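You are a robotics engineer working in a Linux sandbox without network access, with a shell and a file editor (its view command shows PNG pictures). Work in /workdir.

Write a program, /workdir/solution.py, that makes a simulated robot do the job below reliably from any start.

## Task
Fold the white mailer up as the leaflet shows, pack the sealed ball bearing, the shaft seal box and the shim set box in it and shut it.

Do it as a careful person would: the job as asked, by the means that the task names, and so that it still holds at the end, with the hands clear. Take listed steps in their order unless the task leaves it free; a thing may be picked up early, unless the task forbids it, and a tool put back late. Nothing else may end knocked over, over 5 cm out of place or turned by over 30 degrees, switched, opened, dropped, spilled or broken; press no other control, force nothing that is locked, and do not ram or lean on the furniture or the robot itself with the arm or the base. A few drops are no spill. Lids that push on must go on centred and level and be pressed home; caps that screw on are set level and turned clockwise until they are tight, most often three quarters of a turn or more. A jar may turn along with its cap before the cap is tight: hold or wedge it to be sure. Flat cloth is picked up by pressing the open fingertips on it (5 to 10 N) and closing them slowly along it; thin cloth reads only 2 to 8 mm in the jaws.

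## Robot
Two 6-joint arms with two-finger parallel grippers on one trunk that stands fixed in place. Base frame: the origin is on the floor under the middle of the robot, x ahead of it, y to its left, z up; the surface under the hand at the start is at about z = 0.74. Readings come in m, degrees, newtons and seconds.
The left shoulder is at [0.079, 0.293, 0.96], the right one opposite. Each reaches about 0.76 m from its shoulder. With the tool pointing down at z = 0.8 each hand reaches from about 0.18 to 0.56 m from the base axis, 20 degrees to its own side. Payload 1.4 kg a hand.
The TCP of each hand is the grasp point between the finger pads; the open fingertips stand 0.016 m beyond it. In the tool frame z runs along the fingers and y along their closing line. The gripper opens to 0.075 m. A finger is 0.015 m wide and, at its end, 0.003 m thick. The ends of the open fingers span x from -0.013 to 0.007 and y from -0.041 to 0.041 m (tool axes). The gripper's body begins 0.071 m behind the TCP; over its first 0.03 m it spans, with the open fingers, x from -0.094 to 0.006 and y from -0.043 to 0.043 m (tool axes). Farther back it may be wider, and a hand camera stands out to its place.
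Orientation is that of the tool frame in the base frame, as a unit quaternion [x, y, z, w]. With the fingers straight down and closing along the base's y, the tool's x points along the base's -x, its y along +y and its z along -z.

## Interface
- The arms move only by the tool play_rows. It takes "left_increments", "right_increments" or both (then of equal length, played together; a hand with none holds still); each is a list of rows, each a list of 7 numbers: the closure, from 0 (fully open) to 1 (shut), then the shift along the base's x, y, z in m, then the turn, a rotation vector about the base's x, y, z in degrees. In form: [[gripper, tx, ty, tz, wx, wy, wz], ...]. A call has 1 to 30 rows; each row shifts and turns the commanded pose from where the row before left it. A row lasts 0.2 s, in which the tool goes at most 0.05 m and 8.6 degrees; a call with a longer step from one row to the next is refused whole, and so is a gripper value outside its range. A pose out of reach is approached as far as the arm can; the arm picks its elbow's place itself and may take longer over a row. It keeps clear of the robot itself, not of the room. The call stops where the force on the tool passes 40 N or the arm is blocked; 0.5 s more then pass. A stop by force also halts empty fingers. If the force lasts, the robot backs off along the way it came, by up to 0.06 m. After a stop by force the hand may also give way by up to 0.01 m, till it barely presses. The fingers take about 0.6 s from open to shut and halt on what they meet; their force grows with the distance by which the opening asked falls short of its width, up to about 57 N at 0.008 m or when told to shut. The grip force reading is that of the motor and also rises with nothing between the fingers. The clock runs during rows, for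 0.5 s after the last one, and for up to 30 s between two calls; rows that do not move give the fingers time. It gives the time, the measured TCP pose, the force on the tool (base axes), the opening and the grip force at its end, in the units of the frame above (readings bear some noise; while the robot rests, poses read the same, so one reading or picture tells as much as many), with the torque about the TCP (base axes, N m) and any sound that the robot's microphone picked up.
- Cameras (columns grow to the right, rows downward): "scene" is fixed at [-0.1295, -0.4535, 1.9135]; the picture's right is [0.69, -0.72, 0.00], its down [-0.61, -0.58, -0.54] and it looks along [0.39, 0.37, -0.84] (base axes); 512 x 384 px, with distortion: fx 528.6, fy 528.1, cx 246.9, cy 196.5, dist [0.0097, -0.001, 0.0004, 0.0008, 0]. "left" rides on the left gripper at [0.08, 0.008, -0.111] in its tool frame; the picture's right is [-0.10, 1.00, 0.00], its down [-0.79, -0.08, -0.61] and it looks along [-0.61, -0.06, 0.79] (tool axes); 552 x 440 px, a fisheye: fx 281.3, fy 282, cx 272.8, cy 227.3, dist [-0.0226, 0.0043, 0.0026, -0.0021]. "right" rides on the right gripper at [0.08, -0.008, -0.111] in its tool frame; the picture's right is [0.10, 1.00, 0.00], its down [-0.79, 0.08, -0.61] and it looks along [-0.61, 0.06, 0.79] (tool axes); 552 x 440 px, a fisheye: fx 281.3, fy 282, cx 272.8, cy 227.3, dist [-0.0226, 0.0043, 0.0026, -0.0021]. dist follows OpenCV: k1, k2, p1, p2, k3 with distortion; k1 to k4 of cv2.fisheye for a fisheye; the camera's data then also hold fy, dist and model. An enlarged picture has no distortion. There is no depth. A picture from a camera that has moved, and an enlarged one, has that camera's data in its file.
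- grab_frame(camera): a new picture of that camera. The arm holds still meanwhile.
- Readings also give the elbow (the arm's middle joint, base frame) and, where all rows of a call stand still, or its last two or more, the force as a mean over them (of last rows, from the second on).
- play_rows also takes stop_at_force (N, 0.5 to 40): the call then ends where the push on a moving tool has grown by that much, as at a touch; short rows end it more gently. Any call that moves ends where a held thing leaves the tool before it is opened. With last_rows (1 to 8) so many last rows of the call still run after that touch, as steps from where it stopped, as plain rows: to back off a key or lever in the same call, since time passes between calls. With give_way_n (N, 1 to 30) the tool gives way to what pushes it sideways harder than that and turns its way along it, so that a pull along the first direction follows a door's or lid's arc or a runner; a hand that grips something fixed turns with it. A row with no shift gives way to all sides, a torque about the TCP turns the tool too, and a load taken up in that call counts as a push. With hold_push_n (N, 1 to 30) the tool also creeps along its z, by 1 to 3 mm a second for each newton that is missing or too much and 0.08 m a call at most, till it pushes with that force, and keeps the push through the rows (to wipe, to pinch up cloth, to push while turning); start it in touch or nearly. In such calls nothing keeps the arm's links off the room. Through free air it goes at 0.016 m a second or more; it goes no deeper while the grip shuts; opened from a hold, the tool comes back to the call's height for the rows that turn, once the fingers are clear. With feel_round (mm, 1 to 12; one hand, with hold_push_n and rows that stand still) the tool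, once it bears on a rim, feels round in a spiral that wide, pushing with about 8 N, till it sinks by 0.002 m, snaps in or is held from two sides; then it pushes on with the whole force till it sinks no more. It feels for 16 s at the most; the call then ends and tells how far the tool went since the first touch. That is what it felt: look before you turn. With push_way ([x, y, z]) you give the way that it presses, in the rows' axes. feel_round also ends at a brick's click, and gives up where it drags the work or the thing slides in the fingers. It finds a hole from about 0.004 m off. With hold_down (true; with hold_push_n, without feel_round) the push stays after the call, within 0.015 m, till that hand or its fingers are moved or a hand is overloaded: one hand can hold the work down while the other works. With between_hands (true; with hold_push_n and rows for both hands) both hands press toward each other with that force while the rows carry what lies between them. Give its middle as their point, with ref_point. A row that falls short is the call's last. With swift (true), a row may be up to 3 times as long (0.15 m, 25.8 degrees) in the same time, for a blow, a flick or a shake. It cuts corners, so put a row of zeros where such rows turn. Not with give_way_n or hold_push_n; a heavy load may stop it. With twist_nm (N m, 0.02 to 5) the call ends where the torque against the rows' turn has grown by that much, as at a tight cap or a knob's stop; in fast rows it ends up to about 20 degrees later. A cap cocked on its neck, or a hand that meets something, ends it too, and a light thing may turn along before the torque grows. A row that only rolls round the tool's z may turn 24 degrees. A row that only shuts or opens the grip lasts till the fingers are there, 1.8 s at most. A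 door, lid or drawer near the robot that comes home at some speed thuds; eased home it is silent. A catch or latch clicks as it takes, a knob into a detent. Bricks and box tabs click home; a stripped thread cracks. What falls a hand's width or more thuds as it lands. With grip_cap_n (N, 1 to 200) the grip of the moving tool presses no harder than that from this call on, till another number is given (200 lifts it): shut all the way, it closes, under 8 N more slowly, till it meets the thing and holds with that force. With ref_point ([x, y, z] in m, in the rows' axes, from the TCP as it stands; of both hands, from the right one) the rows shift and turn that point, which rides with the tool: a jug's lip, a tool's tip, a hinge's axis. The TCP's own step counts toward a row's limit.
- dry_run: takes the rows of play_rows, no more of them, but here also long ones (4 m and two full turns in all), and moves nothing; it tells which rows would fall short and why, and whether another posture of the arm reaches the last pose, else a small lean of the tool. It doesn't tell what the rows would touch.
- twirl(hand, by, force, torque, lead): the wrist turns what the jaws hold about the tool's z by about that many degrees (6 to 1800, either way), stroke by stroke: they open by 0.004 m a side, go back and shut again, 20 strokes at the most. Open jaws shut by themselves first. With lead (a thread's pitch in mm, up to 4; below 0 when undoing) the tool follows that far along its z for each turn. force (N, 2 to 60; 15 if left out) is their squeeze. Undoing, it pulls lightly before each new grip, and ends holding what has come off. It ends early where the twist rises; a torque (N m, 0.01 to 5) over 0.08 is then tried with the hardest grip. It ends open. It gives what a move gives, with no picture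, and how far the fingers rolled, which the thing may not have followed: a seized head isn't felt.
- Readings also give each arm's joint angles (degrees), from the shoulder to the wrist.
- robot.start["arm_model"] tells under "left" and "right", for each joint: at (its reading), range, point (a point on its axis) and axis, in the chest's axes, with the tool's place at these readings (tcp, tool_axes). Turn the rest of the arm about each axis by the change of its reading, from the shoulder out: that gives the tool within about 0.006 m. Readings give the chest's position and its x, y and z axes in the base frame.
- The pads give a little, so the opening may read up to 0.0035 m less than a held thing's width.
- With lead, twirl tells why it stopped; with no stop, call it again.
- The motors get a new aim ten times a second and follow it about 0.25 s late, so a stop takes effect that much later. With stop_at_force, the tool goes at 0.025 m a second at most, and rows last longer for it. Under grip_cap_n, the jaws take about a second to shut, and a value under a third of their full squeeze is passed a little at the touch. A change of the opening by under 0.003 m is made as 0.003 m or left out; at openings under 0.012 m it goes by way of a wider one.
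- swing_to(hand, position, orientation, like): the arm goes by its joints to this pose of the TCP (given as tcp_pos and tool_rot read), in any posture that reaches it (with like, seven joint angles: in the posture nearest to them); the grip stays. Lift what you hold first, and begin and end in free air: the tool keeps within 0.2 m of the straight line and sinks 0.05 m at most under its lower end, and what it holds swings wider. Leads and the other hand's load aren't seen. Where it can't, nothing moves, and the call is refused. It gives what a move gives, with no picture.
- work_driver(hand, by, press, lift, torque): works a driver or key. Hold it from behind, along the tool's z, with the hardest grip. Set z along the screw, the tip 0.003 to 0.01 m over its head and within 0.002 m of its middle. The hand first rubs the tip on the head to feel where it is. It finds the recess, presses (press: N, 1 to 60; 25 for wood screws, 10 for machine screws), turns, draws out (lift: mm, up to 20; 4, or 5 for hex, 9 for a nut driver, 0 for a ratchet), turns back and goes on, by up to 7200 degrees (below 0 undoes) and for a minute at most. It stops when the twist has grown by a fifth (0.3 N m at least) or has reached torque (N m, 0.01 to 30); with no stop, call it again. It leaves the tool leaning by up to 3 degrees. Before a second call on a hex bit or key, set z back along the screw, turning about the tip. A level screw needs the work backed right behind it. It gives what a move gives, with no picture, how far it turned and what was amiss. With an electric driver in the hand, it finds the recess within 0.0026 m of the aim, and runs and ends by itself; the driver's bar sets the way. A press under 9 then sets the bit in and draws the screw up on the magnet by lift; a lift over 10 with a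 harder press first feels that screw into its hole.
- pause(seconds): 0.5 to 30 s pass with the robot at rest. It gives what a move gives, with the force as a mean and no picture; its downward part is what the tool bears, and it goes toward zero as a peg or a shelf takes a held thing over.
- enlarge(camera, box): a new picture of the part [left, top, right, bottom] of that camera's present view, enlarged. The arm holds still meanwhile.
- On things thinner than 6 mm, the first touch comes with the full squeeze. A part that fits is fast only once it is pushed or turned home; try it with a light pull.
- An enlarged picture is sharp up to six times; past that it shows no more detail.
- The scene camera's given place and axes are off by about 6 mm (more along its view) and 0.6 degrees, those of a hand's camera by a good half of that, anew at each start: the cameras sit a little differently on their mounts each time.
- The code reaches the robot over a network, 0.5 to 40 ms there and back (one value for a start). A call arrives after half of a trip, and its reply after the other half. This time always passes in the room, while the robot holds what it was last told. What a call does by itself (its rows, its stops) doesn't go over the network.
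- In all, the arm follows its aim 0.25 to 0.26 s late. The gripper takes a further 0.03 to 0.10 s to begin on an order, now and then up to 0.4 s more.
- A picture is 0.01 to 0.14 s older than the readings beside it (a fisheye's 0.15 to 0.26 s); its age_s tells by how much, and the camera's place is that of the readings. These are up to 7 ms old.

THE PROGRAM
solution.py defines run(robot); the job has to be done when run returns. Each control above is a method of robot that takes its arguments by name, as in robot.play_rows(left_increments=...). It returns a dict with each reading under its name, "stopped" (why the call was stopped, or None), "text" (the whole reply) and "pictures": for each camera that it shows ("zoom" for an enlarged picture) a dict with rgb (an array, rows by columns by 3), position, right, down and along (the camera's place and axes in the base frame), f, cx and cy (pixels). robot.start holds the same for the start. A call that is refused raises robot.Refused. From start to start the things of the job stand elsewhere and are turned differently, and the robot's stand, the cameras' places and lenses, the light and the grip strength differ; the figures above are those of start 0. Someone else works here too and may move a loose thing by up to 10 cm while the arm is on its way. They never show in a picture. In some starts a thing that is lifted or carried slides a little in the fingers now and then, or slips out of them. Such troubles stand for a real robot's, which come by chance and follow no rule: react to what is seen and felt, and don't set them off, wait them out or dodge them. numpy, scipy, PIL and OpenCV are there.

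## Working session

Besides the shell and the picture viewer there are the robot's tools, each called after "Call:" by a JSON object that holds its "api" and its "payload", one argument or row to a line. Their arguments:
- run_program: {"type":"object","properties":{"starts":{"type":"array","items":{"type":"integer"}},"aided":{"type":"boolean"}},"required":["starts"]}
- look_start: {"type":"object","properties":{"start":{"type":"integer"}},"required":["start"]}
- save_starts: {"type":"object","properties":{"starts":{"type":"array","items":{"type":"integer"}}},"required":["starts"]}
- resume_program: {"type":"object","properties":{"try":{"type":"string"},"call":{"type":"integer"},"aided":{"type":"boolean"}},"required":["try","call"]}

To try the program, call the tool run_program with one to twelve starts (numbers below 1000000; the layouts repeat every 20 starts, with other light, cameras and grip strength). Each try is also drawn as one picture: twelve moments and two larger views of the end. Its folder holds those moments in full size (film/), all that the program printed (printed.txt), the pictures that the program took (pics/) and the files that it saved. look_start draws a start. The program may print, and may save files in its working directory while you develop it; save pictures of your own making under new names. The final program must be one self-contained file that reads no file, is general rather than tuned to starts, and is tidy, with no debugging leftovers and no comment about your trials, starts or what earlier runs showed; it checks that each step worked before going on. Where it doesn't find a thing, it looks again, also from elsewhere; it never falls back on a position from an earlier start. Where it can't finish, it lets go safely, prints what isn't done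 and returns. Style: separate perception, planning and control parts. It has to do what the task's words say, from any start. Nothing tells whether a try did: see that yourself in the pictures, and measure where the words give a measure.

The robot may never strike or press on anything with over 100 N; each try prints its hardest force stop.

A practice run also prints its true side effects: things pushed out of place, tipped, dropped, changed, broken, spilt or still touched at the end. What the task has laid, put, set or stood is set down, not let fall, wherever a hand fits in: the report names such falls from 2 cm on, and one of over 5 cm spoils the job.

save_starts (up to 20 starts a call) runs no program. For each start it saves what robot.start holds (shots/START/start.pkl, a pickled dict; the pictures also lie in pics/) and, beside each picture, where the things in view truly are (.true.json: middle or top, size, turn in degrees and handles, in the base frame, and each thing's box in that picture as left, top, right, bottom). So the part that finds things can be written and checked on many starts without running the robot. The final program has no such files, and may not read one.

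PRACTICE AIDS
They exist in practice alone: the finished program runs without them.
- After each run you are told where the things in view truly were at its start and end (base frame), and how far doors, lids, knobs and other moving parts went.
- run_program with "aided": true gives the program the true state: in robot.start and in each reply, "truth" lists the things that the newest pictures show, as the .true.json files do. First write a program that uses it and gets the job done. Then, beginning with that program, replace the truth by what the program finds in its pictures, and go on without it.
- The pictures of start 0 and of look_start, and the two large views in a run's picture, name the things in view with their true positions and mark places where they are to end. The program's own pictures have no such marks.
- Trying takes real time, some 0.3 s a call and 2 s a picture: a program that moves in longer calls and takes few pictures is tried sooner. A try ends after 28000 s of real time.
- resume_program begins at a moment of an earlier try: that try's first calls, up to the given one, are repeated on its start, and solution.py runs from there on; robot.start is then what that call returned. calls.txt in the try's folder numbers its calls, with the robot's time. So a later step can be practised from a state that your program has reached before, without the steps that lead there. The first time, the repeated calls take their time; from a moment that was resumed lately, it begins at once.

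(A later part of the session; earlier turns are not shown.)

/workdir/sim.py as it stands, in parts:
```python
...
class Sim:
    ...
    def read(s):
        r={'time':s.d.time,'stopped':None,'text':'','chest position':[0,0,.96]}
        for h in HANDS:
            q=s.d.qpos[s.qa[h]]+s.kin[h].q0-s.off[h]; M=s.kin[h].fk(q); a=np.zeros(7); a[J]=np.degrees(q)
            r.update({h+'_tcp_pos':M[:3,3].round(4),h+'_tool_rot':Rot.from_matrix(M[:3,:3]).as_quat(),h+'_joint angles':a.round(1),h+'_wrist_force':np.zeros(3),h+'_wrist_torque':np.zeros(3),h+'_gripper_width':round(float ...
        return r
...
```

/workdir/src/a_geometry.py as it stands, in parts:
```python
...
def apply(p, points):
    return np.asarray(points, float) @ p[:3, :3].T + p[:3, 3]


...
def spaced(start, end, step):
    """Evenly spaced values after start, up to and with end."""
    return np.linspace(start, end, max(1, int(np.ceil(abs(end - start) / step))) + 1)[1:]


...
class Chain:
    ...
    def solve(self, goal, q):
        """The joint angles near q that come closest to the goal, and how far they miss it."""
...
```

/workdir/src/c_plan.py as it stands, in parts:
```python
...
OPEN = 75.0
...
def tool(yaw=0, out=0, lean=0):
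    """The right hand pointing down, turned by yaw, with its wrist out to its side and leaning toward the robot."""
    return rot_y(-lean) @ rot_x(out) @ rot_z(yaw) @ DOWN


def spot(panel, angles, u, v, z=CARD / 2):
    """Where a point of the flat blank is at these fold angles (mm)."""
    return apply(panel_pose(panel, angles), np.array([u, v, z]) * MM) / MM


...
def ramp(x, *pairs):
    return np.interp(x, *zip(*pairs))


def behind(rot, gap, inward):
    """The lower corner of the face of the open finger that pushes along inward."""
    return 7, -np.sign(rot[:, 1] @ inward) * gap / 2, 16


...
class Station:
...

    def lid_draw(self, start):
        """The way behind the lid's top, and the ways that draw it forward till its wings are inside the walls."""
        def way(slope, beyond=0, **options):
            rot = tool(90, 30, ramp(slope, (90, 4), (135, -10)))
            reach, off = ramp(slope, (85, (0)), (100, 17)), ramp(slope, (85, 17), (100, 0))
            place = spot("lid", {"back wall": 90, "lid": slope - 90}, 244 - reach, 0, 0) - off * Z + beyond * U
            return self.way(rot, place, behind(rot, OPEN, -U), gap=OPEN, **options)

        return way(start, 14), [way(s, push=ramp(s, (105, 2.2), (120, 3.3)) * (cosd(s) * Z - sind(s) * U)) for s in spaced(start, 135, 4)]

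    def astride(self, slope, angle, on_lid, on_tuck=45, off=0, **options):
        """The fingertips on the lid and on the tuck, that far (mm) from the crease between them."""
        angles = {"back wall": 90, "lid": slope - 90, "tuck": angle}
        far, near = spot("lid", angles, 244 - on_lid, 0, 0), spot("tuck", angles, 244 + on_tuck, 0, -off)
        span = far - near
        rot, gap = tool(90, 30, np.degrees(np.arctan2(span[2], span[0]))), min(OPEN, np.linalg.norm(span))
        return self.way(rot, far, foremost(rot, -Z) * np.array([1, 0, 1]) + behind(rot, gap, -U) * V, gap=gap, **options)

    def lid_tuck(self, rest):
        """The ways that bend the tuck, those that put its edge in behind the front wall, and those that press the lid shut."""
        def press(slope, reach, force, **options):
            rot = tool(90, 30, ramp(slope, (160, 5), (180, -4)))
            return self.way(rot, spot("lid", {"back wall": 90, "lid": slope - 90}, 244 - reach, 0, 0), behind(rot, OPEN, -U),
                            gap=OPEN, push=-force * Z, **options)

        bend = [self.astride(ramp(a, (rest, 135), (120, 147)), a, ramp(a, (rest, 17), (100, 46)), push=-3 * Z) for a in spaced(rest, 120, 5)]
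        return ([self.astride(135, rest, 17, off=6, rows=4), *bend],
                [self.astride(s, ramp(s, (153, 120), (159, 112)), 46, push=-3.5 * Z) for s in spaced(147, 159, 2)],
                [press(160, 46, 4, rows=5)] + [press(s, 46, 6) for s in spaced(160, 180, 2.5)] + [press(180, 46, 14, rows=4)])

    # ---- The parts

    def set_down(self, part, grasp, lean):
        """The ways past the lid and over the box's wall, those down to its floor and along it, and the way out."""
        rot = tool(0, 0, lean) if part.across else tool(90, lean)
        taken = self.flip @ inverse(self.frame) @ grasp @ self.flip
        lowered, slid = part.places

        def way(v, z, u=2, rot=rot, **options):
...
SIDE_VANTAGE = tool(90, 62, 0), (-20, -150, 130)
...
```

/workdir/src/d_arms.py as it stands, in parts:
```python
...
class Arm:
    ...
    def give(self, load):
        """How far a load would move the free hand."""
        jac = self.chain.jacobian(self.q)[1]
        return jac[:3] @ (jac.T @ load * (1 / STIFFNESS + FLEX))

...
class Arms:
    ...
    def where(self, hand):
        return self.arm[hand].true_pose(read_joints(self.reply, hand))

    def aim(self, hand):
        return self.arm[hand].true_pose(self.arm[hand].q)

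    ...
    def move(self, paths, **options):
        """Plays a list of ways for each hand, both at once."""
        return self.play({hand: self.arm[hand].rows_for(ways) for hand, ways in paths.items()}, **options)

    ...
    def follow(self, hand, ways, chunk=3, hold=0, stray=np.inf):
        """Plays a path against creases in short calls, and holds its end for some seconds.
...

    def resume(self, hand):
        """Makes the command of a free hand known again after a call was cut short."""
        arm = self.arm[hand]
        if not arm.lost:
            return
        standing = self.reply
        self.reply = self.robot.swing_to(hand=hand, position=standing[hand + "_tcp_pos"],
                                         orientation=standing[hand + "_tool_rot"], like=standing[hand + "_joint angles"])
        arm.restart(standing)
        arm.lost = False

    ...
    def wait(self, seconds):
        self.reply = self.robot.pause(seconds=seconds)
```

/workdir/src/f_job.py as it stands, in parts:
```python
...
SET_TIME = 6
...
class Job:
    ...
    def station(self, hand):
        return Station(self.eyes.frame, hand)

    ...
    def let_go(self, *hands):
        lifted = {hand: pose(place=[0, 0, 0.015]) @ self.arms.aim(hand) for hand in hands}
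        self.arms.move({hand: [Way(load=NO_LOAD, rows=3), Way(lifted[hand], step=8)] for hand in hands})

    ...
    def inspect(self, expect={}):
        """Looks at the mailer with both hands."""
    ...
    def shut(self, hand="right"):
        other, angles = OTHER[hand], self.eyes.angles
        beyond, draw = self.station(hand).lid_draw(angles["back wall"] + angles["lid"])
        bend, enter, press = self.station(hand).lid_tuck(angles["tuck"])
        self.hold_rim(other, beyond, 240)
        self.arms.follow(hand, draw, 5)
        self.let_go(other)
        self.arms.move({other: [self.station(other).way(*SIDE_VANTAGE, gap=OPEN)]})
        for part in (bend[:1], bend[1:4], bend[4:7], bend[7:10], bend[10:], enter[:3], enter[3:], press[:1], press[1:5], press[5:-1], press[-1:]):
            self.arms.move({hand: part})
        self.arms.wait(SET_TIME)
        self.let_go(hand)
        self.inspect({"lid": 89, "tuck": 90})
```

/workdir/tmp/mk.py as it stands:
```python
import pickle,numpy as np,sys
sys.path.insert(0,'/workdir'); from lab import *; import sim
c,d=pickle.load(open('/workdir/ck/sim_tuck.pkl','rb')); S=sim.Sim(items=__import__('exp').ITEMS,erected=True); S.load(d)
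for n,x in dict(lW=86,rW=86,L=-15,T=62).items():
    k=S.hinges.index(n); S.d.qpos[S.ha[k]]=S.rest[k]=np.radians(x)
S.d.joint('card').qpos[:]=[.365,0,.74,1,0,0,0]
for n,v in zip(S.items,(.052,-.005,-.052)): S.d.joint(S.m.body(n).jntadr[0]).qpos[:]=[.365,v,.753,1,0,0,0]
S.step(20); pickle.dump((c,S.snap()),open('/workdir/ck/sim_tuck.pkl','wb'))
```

```bash
cd /workdir && cat src/b_sight.py; cat pics.py; ls runs | tail -8; ls runs/050_start11
```

```text
# ======================================================================================
# Perception
# ======================================================================================


def camera_pose(picture):
    return pose(nearest_rotation(np.column_stack([picture[k] for k in ("right", "down", "along")])), picture["position"])


def white_of(picture):
    """The colour that white card has in a camera."""
    low = picture["rgb"].min(2)
    return np.median(picture["rgb"][low >= np.percentile(low, 90)], 0).astype(np.float32)


def read_at(image, pixels):
    flat = pixels.reshape(len(pixels), -1, 2).astype(np.float32)
    return cv2.remap(image, flat, None, cv2.INTER_LINEAR).reshape(pixels.shape[:-1])


class View:
    """A hand camera's picture, sorted into card, table and the brown of cut edges."""

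    def __init__(self, picture, place, white):
        self.place = place
        self.focal = np.array([picture["f"], picture.get("fy", picture["f"])])
        self.centre = np.array([picture["cx"], picture["cy"]])
        self.fisheye = picture["dist"] if picture.get("model") == "fisheye" else None
        self.colour = cv2.GaussianBlur(picture["rgb"].astype(np.float32), (0, 0), 0.7) / white
        red, green, blue = self.colour.transpose(2, 0, 1)
        high, low = self.colour.max(2), self.colour.min(2)
        self.light = (red + blue) / 2
        self.table = ((green - red > 0.07 * (green + red) + 0.01) & (green > blue)).astype(np.float32)
        self.card = ((high - low < 0.14 * high) & (low > 0.42)).astype(np.float32) * (1 - self.table)
        self.brown = cv2.morphologyEx(np.maximum(red - blue, 0) * (red > green), cv2.MORPH_TOPHAT, np.ones((13, 13)))
        self.near_brown = cv2.dilate((self.brown > 0.09).astype(np.float32), np.ones((5, 5)))

    def placed(self, place):
        view = copy.copy(self)
        view.place = place
        return view

    def tinted(self, name):
        """Where the picture has the colour of a part."""
        red, green, blue = self.colour.transpose(2, 0, 1) + 0.02
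        return {"yellow": (green > 1.5 * blue) & (red > 1.05 * green) & (red < 1.7 * green),
                "purple": (red > 1.12 * green) & (blue > 1.12 * green) & (blue < 1.4 * red),
                "blue": (blue > 1.1 * green) & (blue > 1.12 * red)}[name].astype(np.uint8)

    def project(self, points):
        """The pixels of points in the base frame."""
        x = apply(inverse(self.place), points)
        if self.fisheye is None:
            return x[..., :2] / np.maximum(x[..., 2:], 1e-3) * self.focal + self.centre
        radius = np.linalg.norm(x[..., :2], axis=-1, keepdims=True) + 1e-12
        angle = np.minimum(np.arctan2(radius, x[..., 2:]), 1.5)
        bent = angle * np.polyval([*self.fisheye[::-1], 1], angle ** 2)
        return x[..., :2] / radius * bent * self.focal + self.centre

    def from_above(self, image, xs, ys, z):
        """An image laid out on a level plane, with a row for each x and a column for each y."""
        grid = np.stack([*np.meshgrid(xs, ys, indexing="ij"), np.full((len(xs), len(ys)), z)], -1)
        return cv2.remap(image, self.project(grid).astype(np.float32), None, cv2.INTER_LINEAR)


class Outline:
    """Points along the edges of all panels, and which of them a camera sees."""

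    NAMES = list(PANELS)
    CORNER = np.array([-140.0, -245.0])

    def __init__(self):
        self.labels = np.full((900, 980), 255, np.uint8)
        for index, panel in enumerate(PANELS.values()):
            cv2.fillPoly(self.labels, [((np.array(panel.outline) - self.CORNER)[:, ::-1] * 32).astype(np.int32)], index, shift=4)
        samples = [sample for index in range(len(PANELS)) for sample in self.along(index)]
        self.panel, self.point, self.normal, self.cut = map(np.array, zip(*samples))

    def label(self, uv):
        cells = np.clip(np.nan_to_num((uv - self.CORNER) * 2 + 0.5), 0, np.array(self.labels.shape) - 1).astype(int)
        return self.labels[cells[..., 0], cells[..., 1]]

    def along(self, index):
        name = self.NAMES[index]
        corners = np.array(PANELS[name].outline)
        joined = [i for i, other in enumerate(self.NAMES) if name == PANELS[other].parent or other == PANELS[name].parent]
        sense = np.sign(cv2.contourArea(corners.astype(np.float32), True))
        for a, b in zip(corners, np.roll(corners, -1, 0)):
            count, normal = int(np.linalg.norm(b - a) / 4), unit([b[1] - a[1], a[0] - b[0]]) * sense
            for t in (np.arange(count) + 0.5) / count:
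                u, v = point = a + t * (b - a)
                if abs(v) < 228 or not 17 < abs(u) < 47:
                    yield index, np.r_[point, CARD / 2] * MM, np.r_[normal, 0], self.label(point + normal) not in joined

    def poses(self, frame, angles):
        found = {None: frame}
        for name, panel in PANELS.items():
            found[name] = found[panel.parent] @ hinge_pose(name, angles.get(name, 0))
        return np.array([found[name] for name in PANELS])

    def depth(self, poses, eye, points):
        """Where the lines from the eye to these points (at 1) first meet a panel."""
        nearest = np.full(len(points), np.inf)
        for index, place in enumerate(poses):
            start, rays = apply(inverse(place), eye) / MM, (points - eye) @ place[:3, :3] / MM
            t = (CARD * (start[2] > CARD / 2) - start[2]) / (rays[:, 2] + 1e-12)
            hit = (t > 0) & (self.label(start[:2] + t[:, None] * rays[:, :2]) == index)
            nearest = np.where(hit, np.minimum(nearest, t), nearest)
        return nearest

    def seen(self, view, frame, angles):
        """The visible cut edges and rims against the table, with their pixels and the way out of the panel."""
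        poses, eye = self.poses(frame, angles), view.place[:3, 3]
        rots = poses[self.panel, :3, :3]
        middle = np.einsum("nij,nj->ni", rots, self.point) + poses[self.panel, :3, 3]
        normal, up = np.einsum("nij,nj->ni", rots, self.normal), rots[:, :, 2]
        rays = middle - eye
        pixel = np.linalg.norm(rays, axis=1) / view.focal[0]
        rays /= np.linalg.norm(rays, axis=1, keepdims=True)
        side = np.cross(rays, np.cross(normal, up))
        length = np.linalg.norm(side, axis=1)
        side *= (np.sign((side * normal).sum(1)) / (length + 1e-9))[:, None]
        cut = self.cut & ((rays * normal).sum(1) < 0) & (CARD * MM * abs((side * up).sum(1)) > 1.3 * pixel)
        rise = np.where(cut, 0, -np.sign((rays * up).sum(1)) * CARD / 2 * MM)
        place, out = middle + rise[:, None] * up, np.maximum(3.5 * pixel, 3 * MM)[:, None] * side
        inside, outside, face = np.split(self.depth(poses, eye, np.vstack([place - out, place + out, middle + MM * normal])), 3)
        rim = np.isinf(outside) & (abs(inside - 1) < 0.08) & ((side * normal).sum(1) > 0.25)
        pixels = view.project(place)
        keep = np.where(cut, face > 0.99, rim) & (length > 0.35)
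        keep &= ((pixels > 5) & (pixels < np.array(view.light.shape[::-1]) - 6)).all(1)
        along = view.project(place + MM * np.cross(normal, up)) - pixels
        way = along[:, ::-1] * [1, -1] / (np.linalg.norm(along, axis=1, keepdims=True) + 1e-9)
        way *= np.sign(((view.project(place + out) - pixels) * way).sum(1))[:, None]
        local = self.point + rise[:, None] * [0, 0, 1]
        return Edges(*(part[keep] for part in (self.panel, local, cut, pixels, way)))


Edges = namedtuple("Edges", "panel point cut pixels way")
Fit = namedtuple("Fit", "frame angles views spread matched")
OUTLINE = Outline()


def match(view, edges, reach):
    """How far (pixels) along its way the picture has each edge, and whether it has it at all."""
    steps = np.arange(-reach - 3, reach + 3.1, 0.5)
    pixels = edges.pixels[:, None] + edges.way[:, None] * steps[:, None]
    beside = 1.5 * edges.way[:, None, ::-1] * [1, -1]
    light, card, table = (read_at(image, pixels) for image in (view.light, view.card, view.table))
    brown = sum(read_at(view.brown, pixels + k * beside) for k in (-1, 0, 1)) / 3
    rims = (light[:, 4:-8] - light[:, 8:-4]) * (card[:, :-12] > 0.5) * (table[:, 12:] > 0.5)
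    cuts = (brown[:, 4:-8] + brown[:, 6:-6] + brown[:, 8:-4]) / 2
    answer, steps = np.where(edges.cut[:, None], cuts, rims), steps[6:-6]
    best = np.argmax(answer * (1 - 0.5 * abs(steps) / reach), 1)
    near = abs(steps - steps[best, None]) <= 2.5
    peak = (answer * near).max(1)
    weight = np.maximum(answer - 0.6 * peak[:, None], 0) * near + 1e-12
    return weight @ steps / weight.sum(1), (peak > 0.09) & (abs(steps[best]) < reach)


def agreement(view, frame, angles):
    """For each panel, the number of its edge points that the picture bears out, less those that it denies."""
    edges = OUTLINE.seen(view, frame, angles)
    if not len(edges.panel):
        return np.zeros(len(PANELS))
    inside, outside = edges.pixels - 3 * edges.way, edges.pixels + 3 * edges.way
    rims = read_at(view.card, inside) * read_at(view.table, outside) - read_at(view.table, inside)
    brown = read_at(view.near_brown, edges.pixels)
    cuts = brown - 0.7 * (1 - brown) * (read_at(view.card, edges.pixels) + read_at(view.table, edges.pixels))
    return np.bincount(edges.panel, np.where(edges.cut, cuts, rims), len(PANELS))


def fit(views, frame, angles, doubts, loose=(20, 6), slack=(1.5, 0.3), reaches=(14, 9, 5, 3, 2)):
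    """Fits the mailer's pose and fold angles to pictures.

    doubts says by how many degrees some angles may be off; loose, how far (mm, degrees) the mailer may have slid;
    slack, how far each camera may be from its known place."""
    names = list(doubts)
    prior = 1 / np.r_[loose[0], loose, list(doubts.values()), np.tile(np.repeat(slack, 3), len(views))] ** 2

    def state(x, index=None):
        own = np.zeros(6) if index is None else x[3 + len(names):].reshape(-1, 6)[index]
        return (frame @ pose(rot_z(x[2]), [*x[:2] * MM, 0]) @ pose(exp_rot(np.radians(own[3:])), own[:3] * MM),
                {**angles, **{name: angles.get(name, 0) + change for name, change in zip(names, x[3:])}})

    def offsets(x, index, edges):
        poses = OUTLINE.poses(*state(x, index))[edges.panel]
        places = np.einsum("nij,nj->ni", poses[:, :3, :3], edges.point) + poses[:, :3, 3]
        return ((views[index].project(places) - edges.pixels) * edges.way).sum(1)

    x, information, matched = np.zeros(len(prior)), np.diag(prior), 0
    for reach in reaches:
        parts = []
        for index, view in enumerate(views):
            edges = OUTLINE.seen(view, *state(x, index))
            if len(edges.panel) >= 10:
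                slopes = [offsets(x + 0.01 * step, index, edges) / 0.01 for step in np.eye(len(x))]
                parts.append((*match(view, edges, reach), np.column_stack(slopes)))
        if not parts:
            break
        shift, found, slopes = map(np.concatenate, zip(*parts))
        move = np.zeros(len(x))
        for width in (1, 0.5, 0.25, 0.25):
            weight = 0.3 * found / (1 + ((slopes @ move - shift) / (width * reach)) ** 2) ** 2
            information = slopes.T @ (slopes * weight[:, None]) + np.diag(prior)
            move = np.linalg.solve(information, slopes.T @ (weight * shift) - prior * x)
        x, matched = x + move, int((found & (abs(slopes @ move - shift) < 1)).sum())
    frame_found, angles_found = state(x)
    aligned = [view.placed(frame_found @ inverse(state(x, index)[0]) @ view.place) for index, view in enumerate(views)]
    return Fit(frame_found, angles_found, aligned, np.sqrt(np.diag(np.linalg.inv(information))), matched)


def find_blank(view, height):
    """The pose of the flat blank that agrees best with a picture, and how well it does."""
    cell = 4
    xs, ys = np.arange(-200, 1000, cell) * MM, np.arange(-750, 750, cell) * MM
    ground = view.from_above(view.card - view.table, xs, ys, height)
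    span = np.arange(-330, 331, cell)
    grid, best = np.stack(np.meshgrid(span, span, indexing="ij"), -1), (-1, None)
    for yaw in range(-90, 91, 3):
        shape = (OUTLINE.label(grid @ rot_z(yaw)[:2, :2]) < 255).astype(np.float32)
        shape = cv2.morphologyEx(shape, cv2.MORPH_CLOSE, np.ones((3, 3)))
        pattern = 2.5 * shape - 1.5 * cv2.dilate(shape, np.ones((13, 13)))
        scores = cv2.matchTemplate(ground, pattern.astype(np.float32), cv2.TM_CCORR) / abs(pattern).sum()
        row, column = np.unravel_index(scores.argmax(), scores.shape)
        if scores.max() > best[0]:
            best = scores.max(), pose(rot_z(yaw), [xs[row] + 330 * MM, ys[column] + 330 * MM, height])
    return best[::-1]


CELL = 1.5
XS, YS = np.arange(100, 800, CELL) * MM, np.arange(-650, 650, CELL) * MM


def find_carton(view, part, floor):
    """The pose of a small carton and how well (up to 1) its outline fits. What its foot and its top share is its plan."""
    mask = view.tinted(part.colour)
    cv2.drawContours(mask, cv2.findContours(mask, cv2.RETR_EXTERNAL, cv2.CHAIN_APPROX_SIMPLE)[0], -1, 1, -1)
    plan = np.minimum(*(view.from_above(mask.astype(np.float32), XS, YS, floor + z * MM) for z in (0, part.size[2])))
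    best = None, 0
    for outline in cv2.findContours((plan > 0.5).astype(np.uint8), cv2.RETR_EXTERNAL, cv2.CHAIN_APPROX_SIMPLE)[0]:
        (column, row), sides, angle = cv2.minAreaRect(outline)
        ratios = (np.sort(sides)[::-1] * CELL + 0.1) / part.size[:2]
        score = np.minimum(ratios, 1 / ratios).prod() * cv2.contourArea(outline) / max(np.prod(sides), 1)
        if score > best[1]:
            place = XS[0] + row * CELL * MM, YS[0] + column * CELL * MM, floor
            best = pose(rot_z(90 * (sides[0] > sides[1]) - angle), place), score
    return best


def find_bearing(view, part, floor):
    """The pose of the bearing and how much (up to 1) of its blue seal shows as a ring."""
    plan = view.from_above(view.tinted(part.colour).astype(np.float32), XS, YS, floor + part.size[2] * MM)
    span = np.arange(-27, 28) * CELL
    radius = np.hypot(*np.meshgrid(span, span))
    ring, rest = abs(radius - 21.5) < 2, (radius < 13) | (abs(radius - 35) < 5)
    scores = cv2.filter2D(plan, -1, (ring / ring.sum() - 2 * rest / rest.sum()).astype(np.float32))
    row, column = np.unravel_index(cv2.GaussianBlur(scores, (0, 0), 1).argmax(), scores.shape)
    return pose(place=[XS[row], YS[column], floor]), scores[row, column]


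def find_part(view, part, floor=TABLE):
    return (find_bearing if part.colour == "blue" else find_carton)(view, part, floor)


def find_tip(view, near):
    """The pixel of a dark fingertip's apex against an even, lighter ground, or None."""
    left, top = np.round(near).astype(int) - [16, 16]
    patch = cv2.resize(view.colour[top:top + 36, left:left + 33, 1], None, fx=4, fy=4, interpolation=cv2.INTER_CUBIC)
    ground, finger = np.percentile(patch[:24], 20), np.percentile(patch, 2)
    labels = cv2.connectedComponents((patch < (ground + finger) / 2).astype(np.uint8))[1]
    if ground < 1.5 * finger or not labels[-1].any():
        return None
    rows, columns = np.nonzero(labels == np.bincount(labels[-1][labels[-1] > 0]).argmax())
    apex = np.array([columns[rows < rows.min() + 12].mean(), rows.min() - 0.5])
    above = patch[max(rows.min() - 24, 0):max(rows.min() - 8, 1), max(int(apex[0]) - 24, 0):int(apex[0]) + 24]
    slim = np.ptp(columns[rows < rows.min() + 24]) < 48
    return (apex - 1.5) / 4 + [left, top] if slim and rows.min() > 8 and abs(above / ground - 1).max() < 0.25 else None


Sighting = namedtuple("Sighting", "hand q sag mount blank")
APEXES = np.array([(7, -39.3, 16), (7, 39.3, 16)]) * MM


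def calibrate(chains, sightings, tips, frame):
    """The errors of both arms and the blank's pose that explain the pictures of the blank and of the fingertips.

    tips holds for each hand a view placed in the tool's frame and the pixels of its two apexes."""
    def state(x):
        errors = {hand: Errors(chains[hand], part * Errors.DOUBT) for hand, part in zip(HANDS, np.split(x[3:], 2))}
        return errors, pose(rot_z(heading(frame) + 5 * x[2]), [*frame[:2, 3] + 30 * MM * x[:2], TABLE])

    def misses(x):
        errors, blank = state(x)
        found = [x]
        for s in sightings:
            felt = errors[s.hand].true_pose(s.q, s.sag)
            seen = blank @ inverse(s.mount @ errors[s.hand].camera @ s.blank)
            found += [apply(felt - seen, np.array(TIP) * MM) / MM, log_rot(felt[:3, :3] @ seen[:3, :3].T) / np.radians(0.2)]
        for hand, (view, pixels) in tips.items():
            apexes = apply(view.place @ inverse(view.place @ errors[hand].camera), APEXES)
            found.append(np.nan_to_num(view.project(apexes) - pixels).ravel() / 0.6)
        return np.concatenate(found)

    first = least_squares(misses, np.zeros(3 + 2 * len(Errors.DOUBT)), max_nfev=6)
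    best = least_squares(misses, first.x, loss="soft_l1", f_scale=2, max_nfev=6)
    return *state(best.x), np.sqrt(np.mean(best.fun[len(best.x):] ** 2))


def carried_by(name):
    """Which panels move when this one folds."""
    def hangs(other):
        return other is not None and (other == name or hangs(PANELS[other].parent))
    return np.array([hangs(other) for other in PANELS])


def support(found, name, angle):
    """The number of edge points that speak for a panel standing at an angle."""
    return sum(agreement(view, found.frame, {**found.angles, name: angle})[carried_by(name)].sum() for view in found.views)
"""python3 pics.py run call,call,... [cols] [scale] [crop]: montage of the pictures at these call numbers"""
import sys,glob,pickle,dev,cv2
run=sorted(glob.glob(f'/workdir/runs/{sys.argv[1].strip("-")}*'))[-1]; st,log=pickle.load(open(run+'/log.pkl','rb')); n0=st.get('n0',0); ims=[]
for i in sys.argv[2].split(','):
    k=int(i)-1-n0
    while log[k][0]!='pic': k+=1
    im=log[k][2]['rgb'].copy()
    if len(sys.argv)>5: x0,y0,x1,y1=map(int,sys.argv[5].split(',')); im=im[y0:y1,x0:x1].copy()
    cv2.putText(im,f'{k+1+n0} {log[k][1][0]}',(4,18),0,.6,(255,255,0),2); ims.append(im)
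dev.montage(ims,int(sys.argv[3]) if len(sys.argv)>3 else 3,'/workdir/tmp/a.png',float(sys.argv[4]) if len(sys.argv)>4 else 1)
043_start11
044_start11
045_start11
046_start11
047_start11
048_start11
049_start11
050_start11
calls.txt
film
film.png
log.pkl
log.txt
looks.pkl
pics
printed.txt
solution.py
```

```bash
cd /workdir && cut -c1-200 runs/050_start11/log.txt | tail -45; grep -n "def crease\|emax\|anchor" sim.py | head -20
```

```text
-- tuck
[355] go l(-31,80,78) e(-1,-1,0) w0 r(204,-14,129) e(6,2,6) w75 BW=89 FW=89 LBE=90 LFE=90 LIW=89 LLW=81 LOW=90 LWT=90 L=-64 RBE=90 RFE=90 RIW=91 RLW=79 ROW=90 RWT=89 box=367,1,0,y-1,t0 ball=-3,49,13 s
[359] hold l(-34,80,64) e(-4,-1,-1) w0  
[361] 261 r(58,-12,212) e(-4,3,13) w75 BW=91 LWT=92 L=-12 box=366,1,0,y-1,t0 ball=-2,49,13 seal=0,-5,12 set=-5,-50,11 
[363] 262 r(95,-15,211) e(1,5,14) w3 LIW=87 L=-18 T=25 
[365] 263 r(112,-14,158) e(-4,6,-7) w3 L=-44 T=121 
[367] 264 r(10,-13,189) e(-3,7,6) w3 L=8 T=70 
[369] 265 r(17,-17,237) e(2,3,7) w40 L=-14 T=62 
  LOOK[373] True m318 sp1.3 at 360,4,y-1 off -6,3,y0.3 L=-10/-15 T=61/62 LWT=90/93 LIW=90/86 1.0s
== tuck done: call 374 t=718 BW=90 FW=89 LBE=90 LFE=90 LIW=86 LLW=81 LOW=90 LWT=93 L=-15 RBE=90 RFE=90 RIW=91 RLW=79 ROW=90 RWT=89 T=62 box=366,1,0,y-1,t0 ball=-2,49,13 seal=0,-5,12 set=-5,-50,11
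-- shut
[375] go r(72,-9,219) e(-1,-1,1) w0  
[379] 281 r(51,-12,189) e(-6,-4,-8) w0 L=5 T=65 
[381] 291 r(-2,-12,172) e(5,-5,-3) w0 LLW=84 LWT=94 L=31 RLW=85 
[383] 291 r(-22,-8,164) e(13,-4,5) w0 LLW=86 L=37 RLW=87 box=358,2,0,y-3,t0 ball=-2,50,13 set=-6,-50,11 
[384] go l(49,12,121) e(1,-1,2) w0  
[389] 291 r(-50,-12,118) e(7,-9,-2) w0 l(15,18,96) e(-14,5,-10) w0 LLW=88 L=64 box=367,1,0,y0,t0 ball=-2,51,13 seal=-1,-4,12 set=-7,-50,11 
[391] 291 r(-29,-5,116) e(24,-5,16) w0 l(12,18,90) e(-10,4,-9) w0 L=71 RLW=89 box=370,2,0,y1,t0 
TROUBLE the lid jams
31:        s.hinges=[n for n in PANELS if n!='base']; s.M0=np.array([stiff*HL[n if n in HL else ('I' if n[1:]=='T' else n[1:])]/1e3 for n in s.hinges]); s.k=s.M0/np.radians(6); s.emax=np.full(len(s.k),np.radians(6))
48:        s.ha=np.array([m.joint(n).qposadr[0] for n in s.hinges]); s.hj=np.array([m.joint(n).id for n in s.hinges]); s.hd=m.jnt_dofadr[s.hj]; n=len(s.ha); s.rest=np.zeros(n); s.anchor=np.zeros(n); s.sg=np.ones(n); s.latched=set()
58:            flip=(th-s.rest)*s.sg<-y; s.anchor[flip]=s.rest[flip]; s.sg[flip]*=-1
59:            s.rest=s.sg*np.maximum(s.sg*s.rest,s.sg*s.anchor+s.share*(s.sg*(th-s.anchor)-y)); m.qpos_spring[s.ha]=s.rest
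60:            s.emax=np.maximum(s.emax,abs(th-s.rest)); k=s.M0*(.75+.25*s.emax/np.radians(45))/s.emax; m.jnt_stiffness[s.hj]=k; m.dof_damping[s.hd]=k*.1+2e-3; m.dof_frictionloss[s.hd]=k*.06
140:    KEEP=('rest','anchor','sg','latched','emax','q','cmd','w')
```

```bash
cd /workdir && python3 - <<'E'
import re
p='src/c_plan.py'; s=open(p).read()
a=s.index('    def lid_draw('); b=s.index('    # ---- The parts')
s=s[:a]+'''    def lid_draw(self, start):
        """The way behind the lid's top, and the ways that draw it forward till its wings are inside the walls."""
        def way(slope, beyond=0, **options):
            rot = tool(90, 30, ramp(slope, (90, 4), (128, -16)))
            reach, off = ramp(slope, (85, 0), (100, 17)), ramp(slope, (85, 17), (100, 0))
            place = spot("lid", {"back wall": 90, "lid": slope - 90}, 244 - reach, 0, 0) - off * Z + beyond * U
            return self.way(rot, place, behind(rot, OPEN, -U), gap=OPEN, **options)

        return way(start, 14), [way(s) for s in spaced(start, 128, 4)]

    def astride(self, slope, angle, on_lid, on_tuck=38, off=0, **options):
        """The fingertips on the lid and on the tuck, that far (mm) from the crease between them."""
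        angles = {"back wall": 90, "lid": slope - 90, "tuck": angle}
        far, near = spot("lid", angles, 244 - on_lid, 0, 0), spot("tuck", angles, 244 + on_tuck, 0, -off)
        span = far - near
        rot, gap = tool(90, 30, np.degrees(np.arctan2(span[2], span[0]))), min(OPEN, np.linalg.norm(span))
        return self.way(rot, far, behind(rot, gap, -U), gap=gap, **options)

    def lid_tuck(self, rest):
        """The ways that bend the tuck, those that put its edge in behind the front wall, and those that press the lid shut."""
        def press(slope, gap=OPEN, lean=0, **options):
            rot = tool(90, 30, lean)
            place = spot("lid", {"back wall": 90, "lid": slope - 90}, 244 - 38, 0, 0)
            return self.way(rot, place, behind(rot, gap, -U), gap=gap, **options)

        bend = [self.astride(128, a, ramp(a, (rest, 17), (126, 38))) for a in spaced(rest, 126, 5)]
        return ([self.astride(128, rest, 17, off=9, rows=4), *bend, *(self.astride(s, 126, 38) for s in (131, 134, 137))],
                [self.astride(s, 126, 38) for s in spaced(137, 158, 3)],
                [press(159, gap, lean) for gap, lean in ((44, 32), (52, 24), (60, 16), (OPEN, 8))]
                + [press(s, lean=ramp(s, (160, 8), (180, -4))) for s in spaced(159, 180, 2.7)])

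'''+s[b:]
open(p,'w').write(s)
p='src/d_arms.py'; s=open(p).read()
s=s.replace('''    def resume(self, hand):''','''    def track(self, hand, ways, most=14):
        """Plays a path against an unknown force of at most so many N, which is learnt from what the fingertips miss."""
        arm = self.arm[hand]
        for first in range(0, len(ways), 2):
            miss = apply(self.aim(hand) - self.where(hand), np.array(TIP) * MM)
            force = arm.load[:3] + 0.8 * np.linalg.solve(np.column_stack([arm.give(load) for load in np.eye(6)[:3]]), miss)
            load = np.r_[force * min(1, most / np.linalg.norm(force)), 0, 0, 0]
            self.move({hand: [way._replace(load=load) for way in ways[first:first + 2]]})

    def resume(self, hand):''')
open(p,'w').write(s)
p='src/f_job.py'; s=open(p).read()
a=s.index('        self.arms.follow(hand, draw, 5)')
s=s[:a]+'''        self.arms.track(hand, draw + bend)
        self.let_go(other)
        self.arms.move({other: [self.station(other).way(*SIDE_VANTAGE, gap=OPEN)]})
        self.arms.track(hand, enter + press)
        self.arms.wait(SET_TIME)
        self.let_go(hand)
        self.inspect({"lid": 89, "tuck": 90})
'''
open(p,'w').write(s)
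E
python3 tmp/mk.py; python3 exp.py shut -v=88,8 2>&1 | cut -c1-220
```

```text
-- shut
[82] go l(-47,83,76) e(-2,0,-1) w-0 r(67,6,160) e(-2,1,-3) w75  b|i_sealed ball bearing:2 b|i_shim set box:1
[86] hold l(-43,82,65) e(2,-1,-0) w-0 L=-17 box=367,0,0,y0,t0 b|i_sealed ball bearing:2 b|i_shim set box:1 lT|lp:14
[88] 274 r(43,4,165) e(2,-1,-1) w75 L=-7 box=368,0,0,y0,t0 lT|lp:14 L|rm:1 b|i_sealed ball bearing:2 b|i_shim set box:1
[90] 274 r(26,5,168) e(2,-0,0) w75 L=0 lT|lp:13 L|rm:1 b|i_sealed ball bearing:2 b|i_shim set box:1
[92] 274 r(14,5,171) e(3,-0,2) w75 BW=92 L=5 lT|lp:13 L|rm:1 b|i_sealed ball bearing:2
[94] 274 r(2,5,170) e(4,0,1) w75 L=12 set=1,-52,11 lT|lp:14 L|rm:1 b|i_sealed ball bearing:2
[96] 274 r(-11,5,169) e(3,0,1) w75 L=19 box=369,-0,0,y0,t0 ball=-1,52,13 seal=-1,-5,12 set=0,-52,11 lT|lp:14 L|rm:2 b|i_sealed ball bearing:2 b|i_shim set box:1
[98] 274 r(-24,5,165) e(1,-0,1) w75 L=26 seal=0,-5,12 lT|lp:14 L|rm:2 b|i_sealed ball bearing:2 b|i_shim set box:1
[100] 274 r(-35,5,160) e(1,0,0) w75 BW=94 LLW=88 L=34 lT|lp:14 L|rm:2 b|i_sealed ball bearing:2
[102] 274 r(-27,5,151) e(-3,0,0) w50 L=37 box=368,-1,0,y0,t0 ball=1,52,13 lT|lp:14 L|rm:3 b|i_sealed ball bearing:2 b|i_shim set box:1 lW|lm:1
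[104] 274 r(-26,5,146) e(-4,-0,0) w50 LLW=90 T=68 box=369,-1,0,y0,t0 ball=0,52,13 lT|lp:14 T|rp:1 L|rm:1 b|i_sealed ball bearing:2 b|i_shim set box:1
[106] 274 r(-25,5,141) e(-5,0,-0) w48 BW=92 L=39 T=75 box=370,-1,0,y0,t0 set=-1,-52,11 lT|lp:15 T|rp:2 L|rm:1 b|i_sealed ball bearing:2
[108] 274 r(-21,6,138) e(-4,0,0) w47 L=41 T=82 box=372,-0,0,y0,t0 set=0,-53,11 lT|lp:15 T|rp:2 b|i_sealed ball bearing:2 b|i_shim set box:1
[110] 274 r(-17,7,135) e(-3,2,1) w44 LLW=92 T=88 box=375,1,0,y1,t0 ball=-0,52,13 seal=-0,-5,12 set=0,-52,11 lT|lp:16 lW|lm:1 T|rp:3 L|rm:3 b|i_sealed ball bearing:2 b|i_shim set box:1
[112] 274 r(-12,7,133) e(-2,2,2) w41 L=44 T=93 box=379,2,0,y2,t0 set=-1,-52,11 lT|lp:15 lW|lm:1 T|rp:4 b|i_sealed ball bearing:2 b|i_shim set box:1 L|rm:4
[114] 274 r(-8,8,132) e(-2,3,3) w37 LLW=94 T=97 box=383,4,0,y3,t0 ball=-1,52,13 seal=-1,-5,12 set=-1,-53,11 lT|lp:16 lW|lm:1 T|rp:5 L|rm:2 b|i_sealed ball bearing:3 b|i_shim set box:1
[116] 274 r(-15,8,120) e(-2,3,-2) w37 BW=90 LLW=99 L=53 T=95 box=385,5,0,y4,t0 set=-2,-53,11 lT|lp:16 T|rp:5 L|rm:3 b|i_sealed ball bearing:2 lW|lm:1
[118] 274 r(-17,8,117) e(-2,2,-1) w37 L=56 T=92 box=386,5,0,y4,t0 set=-1,-52,11 lT|lp:16 T|rp:3 L|rm:1 b|i_sealed ball bearing:2
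[119] let_go l(-43,86,81) e(2,3,0) w-0 LLW=90 box=387,6,0,y5,t0 ball=-1,51,13 seal=-2,-6,12 set=-2,-53,11 lT|lp:8 lW|lm:1 T|rp:4 L|rm:3 b|i_sealed ball bearing:2 b|i_shim set box:1
[121] 276 l(-21,150,129) e(-1,0,-1) w75 T=90 box=388,6,0,y5,t0 ball=-2,51,13 T|rp:3 L|rm:2 b|i_sealed ball bearing:2 b|i_shim set box:1
[123] 277 r(-22,6,107) e(-2,1,-2) w37 L=61 T=88 box=388,5,0,y5,t0 ball=-0,52,13 seal=-1,-5,12 set=-2,-52,11 T|rp:3 L|rm:1 b|i_sealed ball bearing:2
[125] 277 r(-25,3,100) e(-0,-3,-0) w37 L=65 T=83 box=391,4,0,y6,t0 ball=-2,51,13 seal=-2,-6,12 set=-1,-53,11 T|rp:2 b|i_sealed ball bearing:3 b|i_shim set box:1
[127] 277 r(-29,2,87) e(-1,-4,-4) w37 BW=92 L=72 T=81 ball=-1,51,13 seal=-1,-6,12 T|rp:2 L|rm:1 b|i_sealed ball bearing:2
[129] 277 r(-29,1,86) e(5,-4,0) w44 T=76 T|rp:2 b|i_sealed ball bearing:2 b|i_shim set box:1
[131] 277 r(-33,4,94) e(11,-1,5) w60 L=66 T=65 box=390,5,0,y6,t0 T|rp:1 L|rm:2 b|i_sealed ball bearing:2 b|i_shim set box:1
[133] 277 r(-47,6,91) e(6,1,1) w75 L=69 box=387,6,0,y5,t0 ball=-2,51,13 seal=-2,-6,12 set=-2,-53,11 L|rm:2 b|i_sealed ball bearing:2
[135] 277 r(-53,7,86) e(2,2,2) w75 L=74 box=384,6,0,y4,t0 ball=-1,52,13 seal=-1,-5,12 set=-1,-52,11 L|rm:2 b|i_sealed ball bearing:2 b|i_shim set box:1
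[137] 277 r(-57,7,80) e(-1,2,1) w75 L=79 box=382,7,0,y4,t0 ball=-1,51,13 seal=-1,-6,12 set=-2,-53,11 L|rm:2 b|i_sealed ball bearing:3 b|i_shim set box:1
[139] 277 r(-58,7,75) e(-2,2,1) w75 L=84 box=381,7,0,y3,t0 set=-1,-53,11 L|rm:2 b|i_sealed ball bearing:2 b|i_shim set box:1
[141] 277 r(-59,8,75) e(-2,3,3) w75 ball=-2,51,13 set=-2,-53,11 L|rm:4 b|i_sealed ball bearing:2 b|i_shim set box:1 F|T:1
[143] let_go r(-56,8,91) e(1,3,5) w75 L=76 box=380,7,0,y3,t0 ball=-1,52,13 seal=-1,-5,12 set=-2,-52,11 L|rm:3 b|i_sealed ball bearing:2 b|i_shim set box:1 F|T:1
[144] inspect l(69,170,199) e(-1,-0,-1) w75 r(70,-171,200) e(0,-1,1) w75 BW=90 L=23 box=379,6,0,y3,t0 set=-1,-53,11 L|rm:2 b|i_sealed ball bearing:3 b|i_shim set box:1 T|rp:4
== shut done: call 144 t=240 BW=90 FW=90 LBE=90 LFE=90 LIW=90 LLW=89 LOW=90 LWT=90 L=23 RBE=90 RFE=90 RIW=90 RLW=87 ROW=90 RWT=90 T=65 box=379,6,0,y3,t0 ball=-1,52,13 seal=-1,-5,12 set=-1,-53,11
```

```bash
cd /workdir && python3 - <<'E'
p='src/c_plan.py'; s=open(p).read()
s=s.replace("rot = tool(90, 30, ramp(slope, (90, 4), (128, -16)))","rot = tool(90, 30, ramp(slope, (75, 0), (112, -24)))")
s=s.replace("reach, off = ramp(slope, (85, 0), (100, 17)), ramp(slope, (85, 17), (100, 0))","reach, off = ramp(slope, (85, 0), (100, 14)), ramp(slope, (85, 17), (100, 0))")
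s=s.replace("[way(s) for s in spaced(start, 128, 4)]","[way(s) for s in spaced(start, 112, 4)]")
s=s.replace('''        bend = [self.astride(128, a, ramp(a, (rest, 17), (126, 38))) for a in spaced(rest, 126, 5)]
        return ([self.astride(128, rest, 17, off=9, rows=4), *bend, *(self.astride(s, 126, 38) for s in (131, 134, 137))],
                [self.astride(s, 126, 38) for s in spaced(137, 158, 3)],''','''        bend = [self.astride(ramp(a, (rest, 112), (132, 108)), a, ramp(a, (rest, 14), (132, 40))) for a in spaced(rest, 132, 6)]
        return ([self.astride(112, rest, 14, off=9, rows=4), *bend, *(self.astride(s, 132, 40) for s in spaced(108, 136, 4))],
                [self.astride(s, 132, 40) for s in spaced(136, 158, 3)],''')
open(p,'w').write(s)
E
python3 tmp/mk.py; python3 exp.py shut -v=88,8 2>&1 | sed -e 's/ b|i_[a-z ]*:[0-9]*//g' -e 's/ \(ball\|seal\|set\)=[-0-9,]*//g' | cut -c1-200
```

```text
-- shut
[82] go l(-47,83,76) e(-2,0,-1) w-0 r(68,6,164) e(-2,1,-2) w75 
[84] hold l(-43,82,65) e(2,-1,-0) w-0 L=-17 box=367,0,0,y0,t0 lT|lp:14
[86] 274 r(43,6,173) e(2,1,1) w75 L=-8 box=368,0,0,y0,t0 lT|lp:14
[88] 274 r(28,5,175) e(2,0,-2) w75 L=-1 lT|lp:14 L|rm:1
[90] 274 r(15,6,179) e(2,1,-2) w75 BW=92 L=5 lT|lp:13 L|rm:1
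[92] 274 r(6,5,182) e(4,0,0) w75 L=10 lT|lp:13 L|rm:1
[94] 274 r(-7,5,181) e(3,-0,0) w75 L=17 box=368,-0,0,y0,t0 lT|lp:13 L|rm:1
[96] 274 r(0,4,174) e(-3,-1,2) w48 L=20 lT|lp:14 L|rm:2 REACH {'right': (0.009, [32, 50, 50, 86, 48, -51])}
[98] 274 r(0,4,170) e(-5,-2,3) w48 T=69 box=368,-1,0,y0,t0 lT|lp:14 T|rp:1 L|rm:1
[100] 274 r(3,4,164) e(-5,-1,2) w47 L=22 T=78 box=370,-0,0,y0,t0 lT|lp:15 T|rp:2 L|rm:1
[102] 274 r(7,6,160) e(-4,1,3) w45 L=24 T=86 box=373,1,0,y1,t0 lT|lp:15 T|rp:3 L|rm:3
[104] 274 r(11,8,155) e(-4,2,3) w41 T=93 box=377,3,0,y2,t0 lT|lp:15 T|rp:3 L|rm:1
[106] 274 r(16,10,153) e(-3,5,6) w37 L=26 T=103 box=379,5,0,y3,t0 lT|lp:15 T|rp:6 L|rm:1
[108] 274 r(14,11,151) e(-2,5,8) w35 LLW=88 L=29 T=107 box=380,7,0,y4,t0 lT|lp:16 T|rp:7 L|rm:5
[110] 274 r(-3,9,135) e(-8,4,-1) w35 BW=90 LLW=94 L=43 T=102 box=380,7,0,y5,t0 lT|lp:16 T|rp:6 L|rm:8
[112] 274 r(-11,8,124) e(-8,3,-3) w35 LLW=98 L=52 T=99 box=381,8,0,y5,t0 lT|lp:16 lW|lm:1 T|rp:6 L|rm:6
[114] 274 r(-18,7,112) e(-6,1,-6) w34 LLW=102 L=59 T=95 box=384,8,0,y6,t0 lT|lp:16 lW|lm:1 T|rp:5 L|rm:2
[115] let_go l(-43,85,81) e(2,3,1) w-0 LLW=89 T=89 box=392,5,0,y8,t0 lT|lp:8 lW|lm:1 T|rp:4 L|rm:4
[117] 276 l(-21,150,129) e(-1,0,-1) w75 T=87 box=393,4,0,y8,t0 T|rp:4 L|rm:3
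[119] 277 r(-15,-5,103) e(2,-10,-8) w34 BW=92 L=65 T=81 box=398,2,0,y9,t0 T|rp:3 L|rm:2
[121] 277 r(-19,-6,99) e(2,-11,-4) w34 L=67 T=78 T|rp:2
[123] 277 r(-23,-4,89) e(1,-10,-5) w34 L=71 T=76 T|rp:2 L|rm:1
[125] 277 r(-26,0,84) e(0,-5,-3) w34 L=74 T=74 box=398,4,0,y9,t0 T|rp:1 L|rm:1
[127] 277 r(-29,14,97) e(9,9,10) w52 L=65 T=66 box=397,5,0,y9,t0 T|rp:2 L|rm:2
[129] 277 r(-43,13,99) e(8,8,6) w75 box=396,5,0,y8,t0 L|rm:2
[131] 277 r(-50,11,91) e(4,5,3) w75 L=72 box=394,4,0,y8,t0 L|rm:2
[133] 277 r(-56,8,84) e(0,3,1) w75 BW=94 L=78 box=393,4,0,y7,t0 L|rm:3
[135] 277 r(-58,5,77) e(-2,0,-0) w75 L=83 T=64 box=393,3,0,y7,t0 L|rm:2
[137] 277 r(-59,5,73) e(-3,-1,2) w75 L=85 L|rm:2
[139] let_go r(-56,7,91) e(1,2,4) w75 BW=92 L=78 box=392,4,0,y7,t0 L|rm:5 F|T:3
[140] inspect l(69,170,199) e(-1,-0,-1) w75 r(70,-171,200) e(0,-1,1) w75 BW=90 L=23 RLW=88 box=391,3,0,y6,t0 L|rm:2
== shut done: call 140 t=239 BW=90 FW=90 LBE=90 LFE=90 LIW=90 LLW=89 LOW=90 LWT=90 L=23 RBE=90 RFE=90 RIW=90 RLW=88 ROW=90 RWT=90 T=65 box=391,3,0,y6,t0
```

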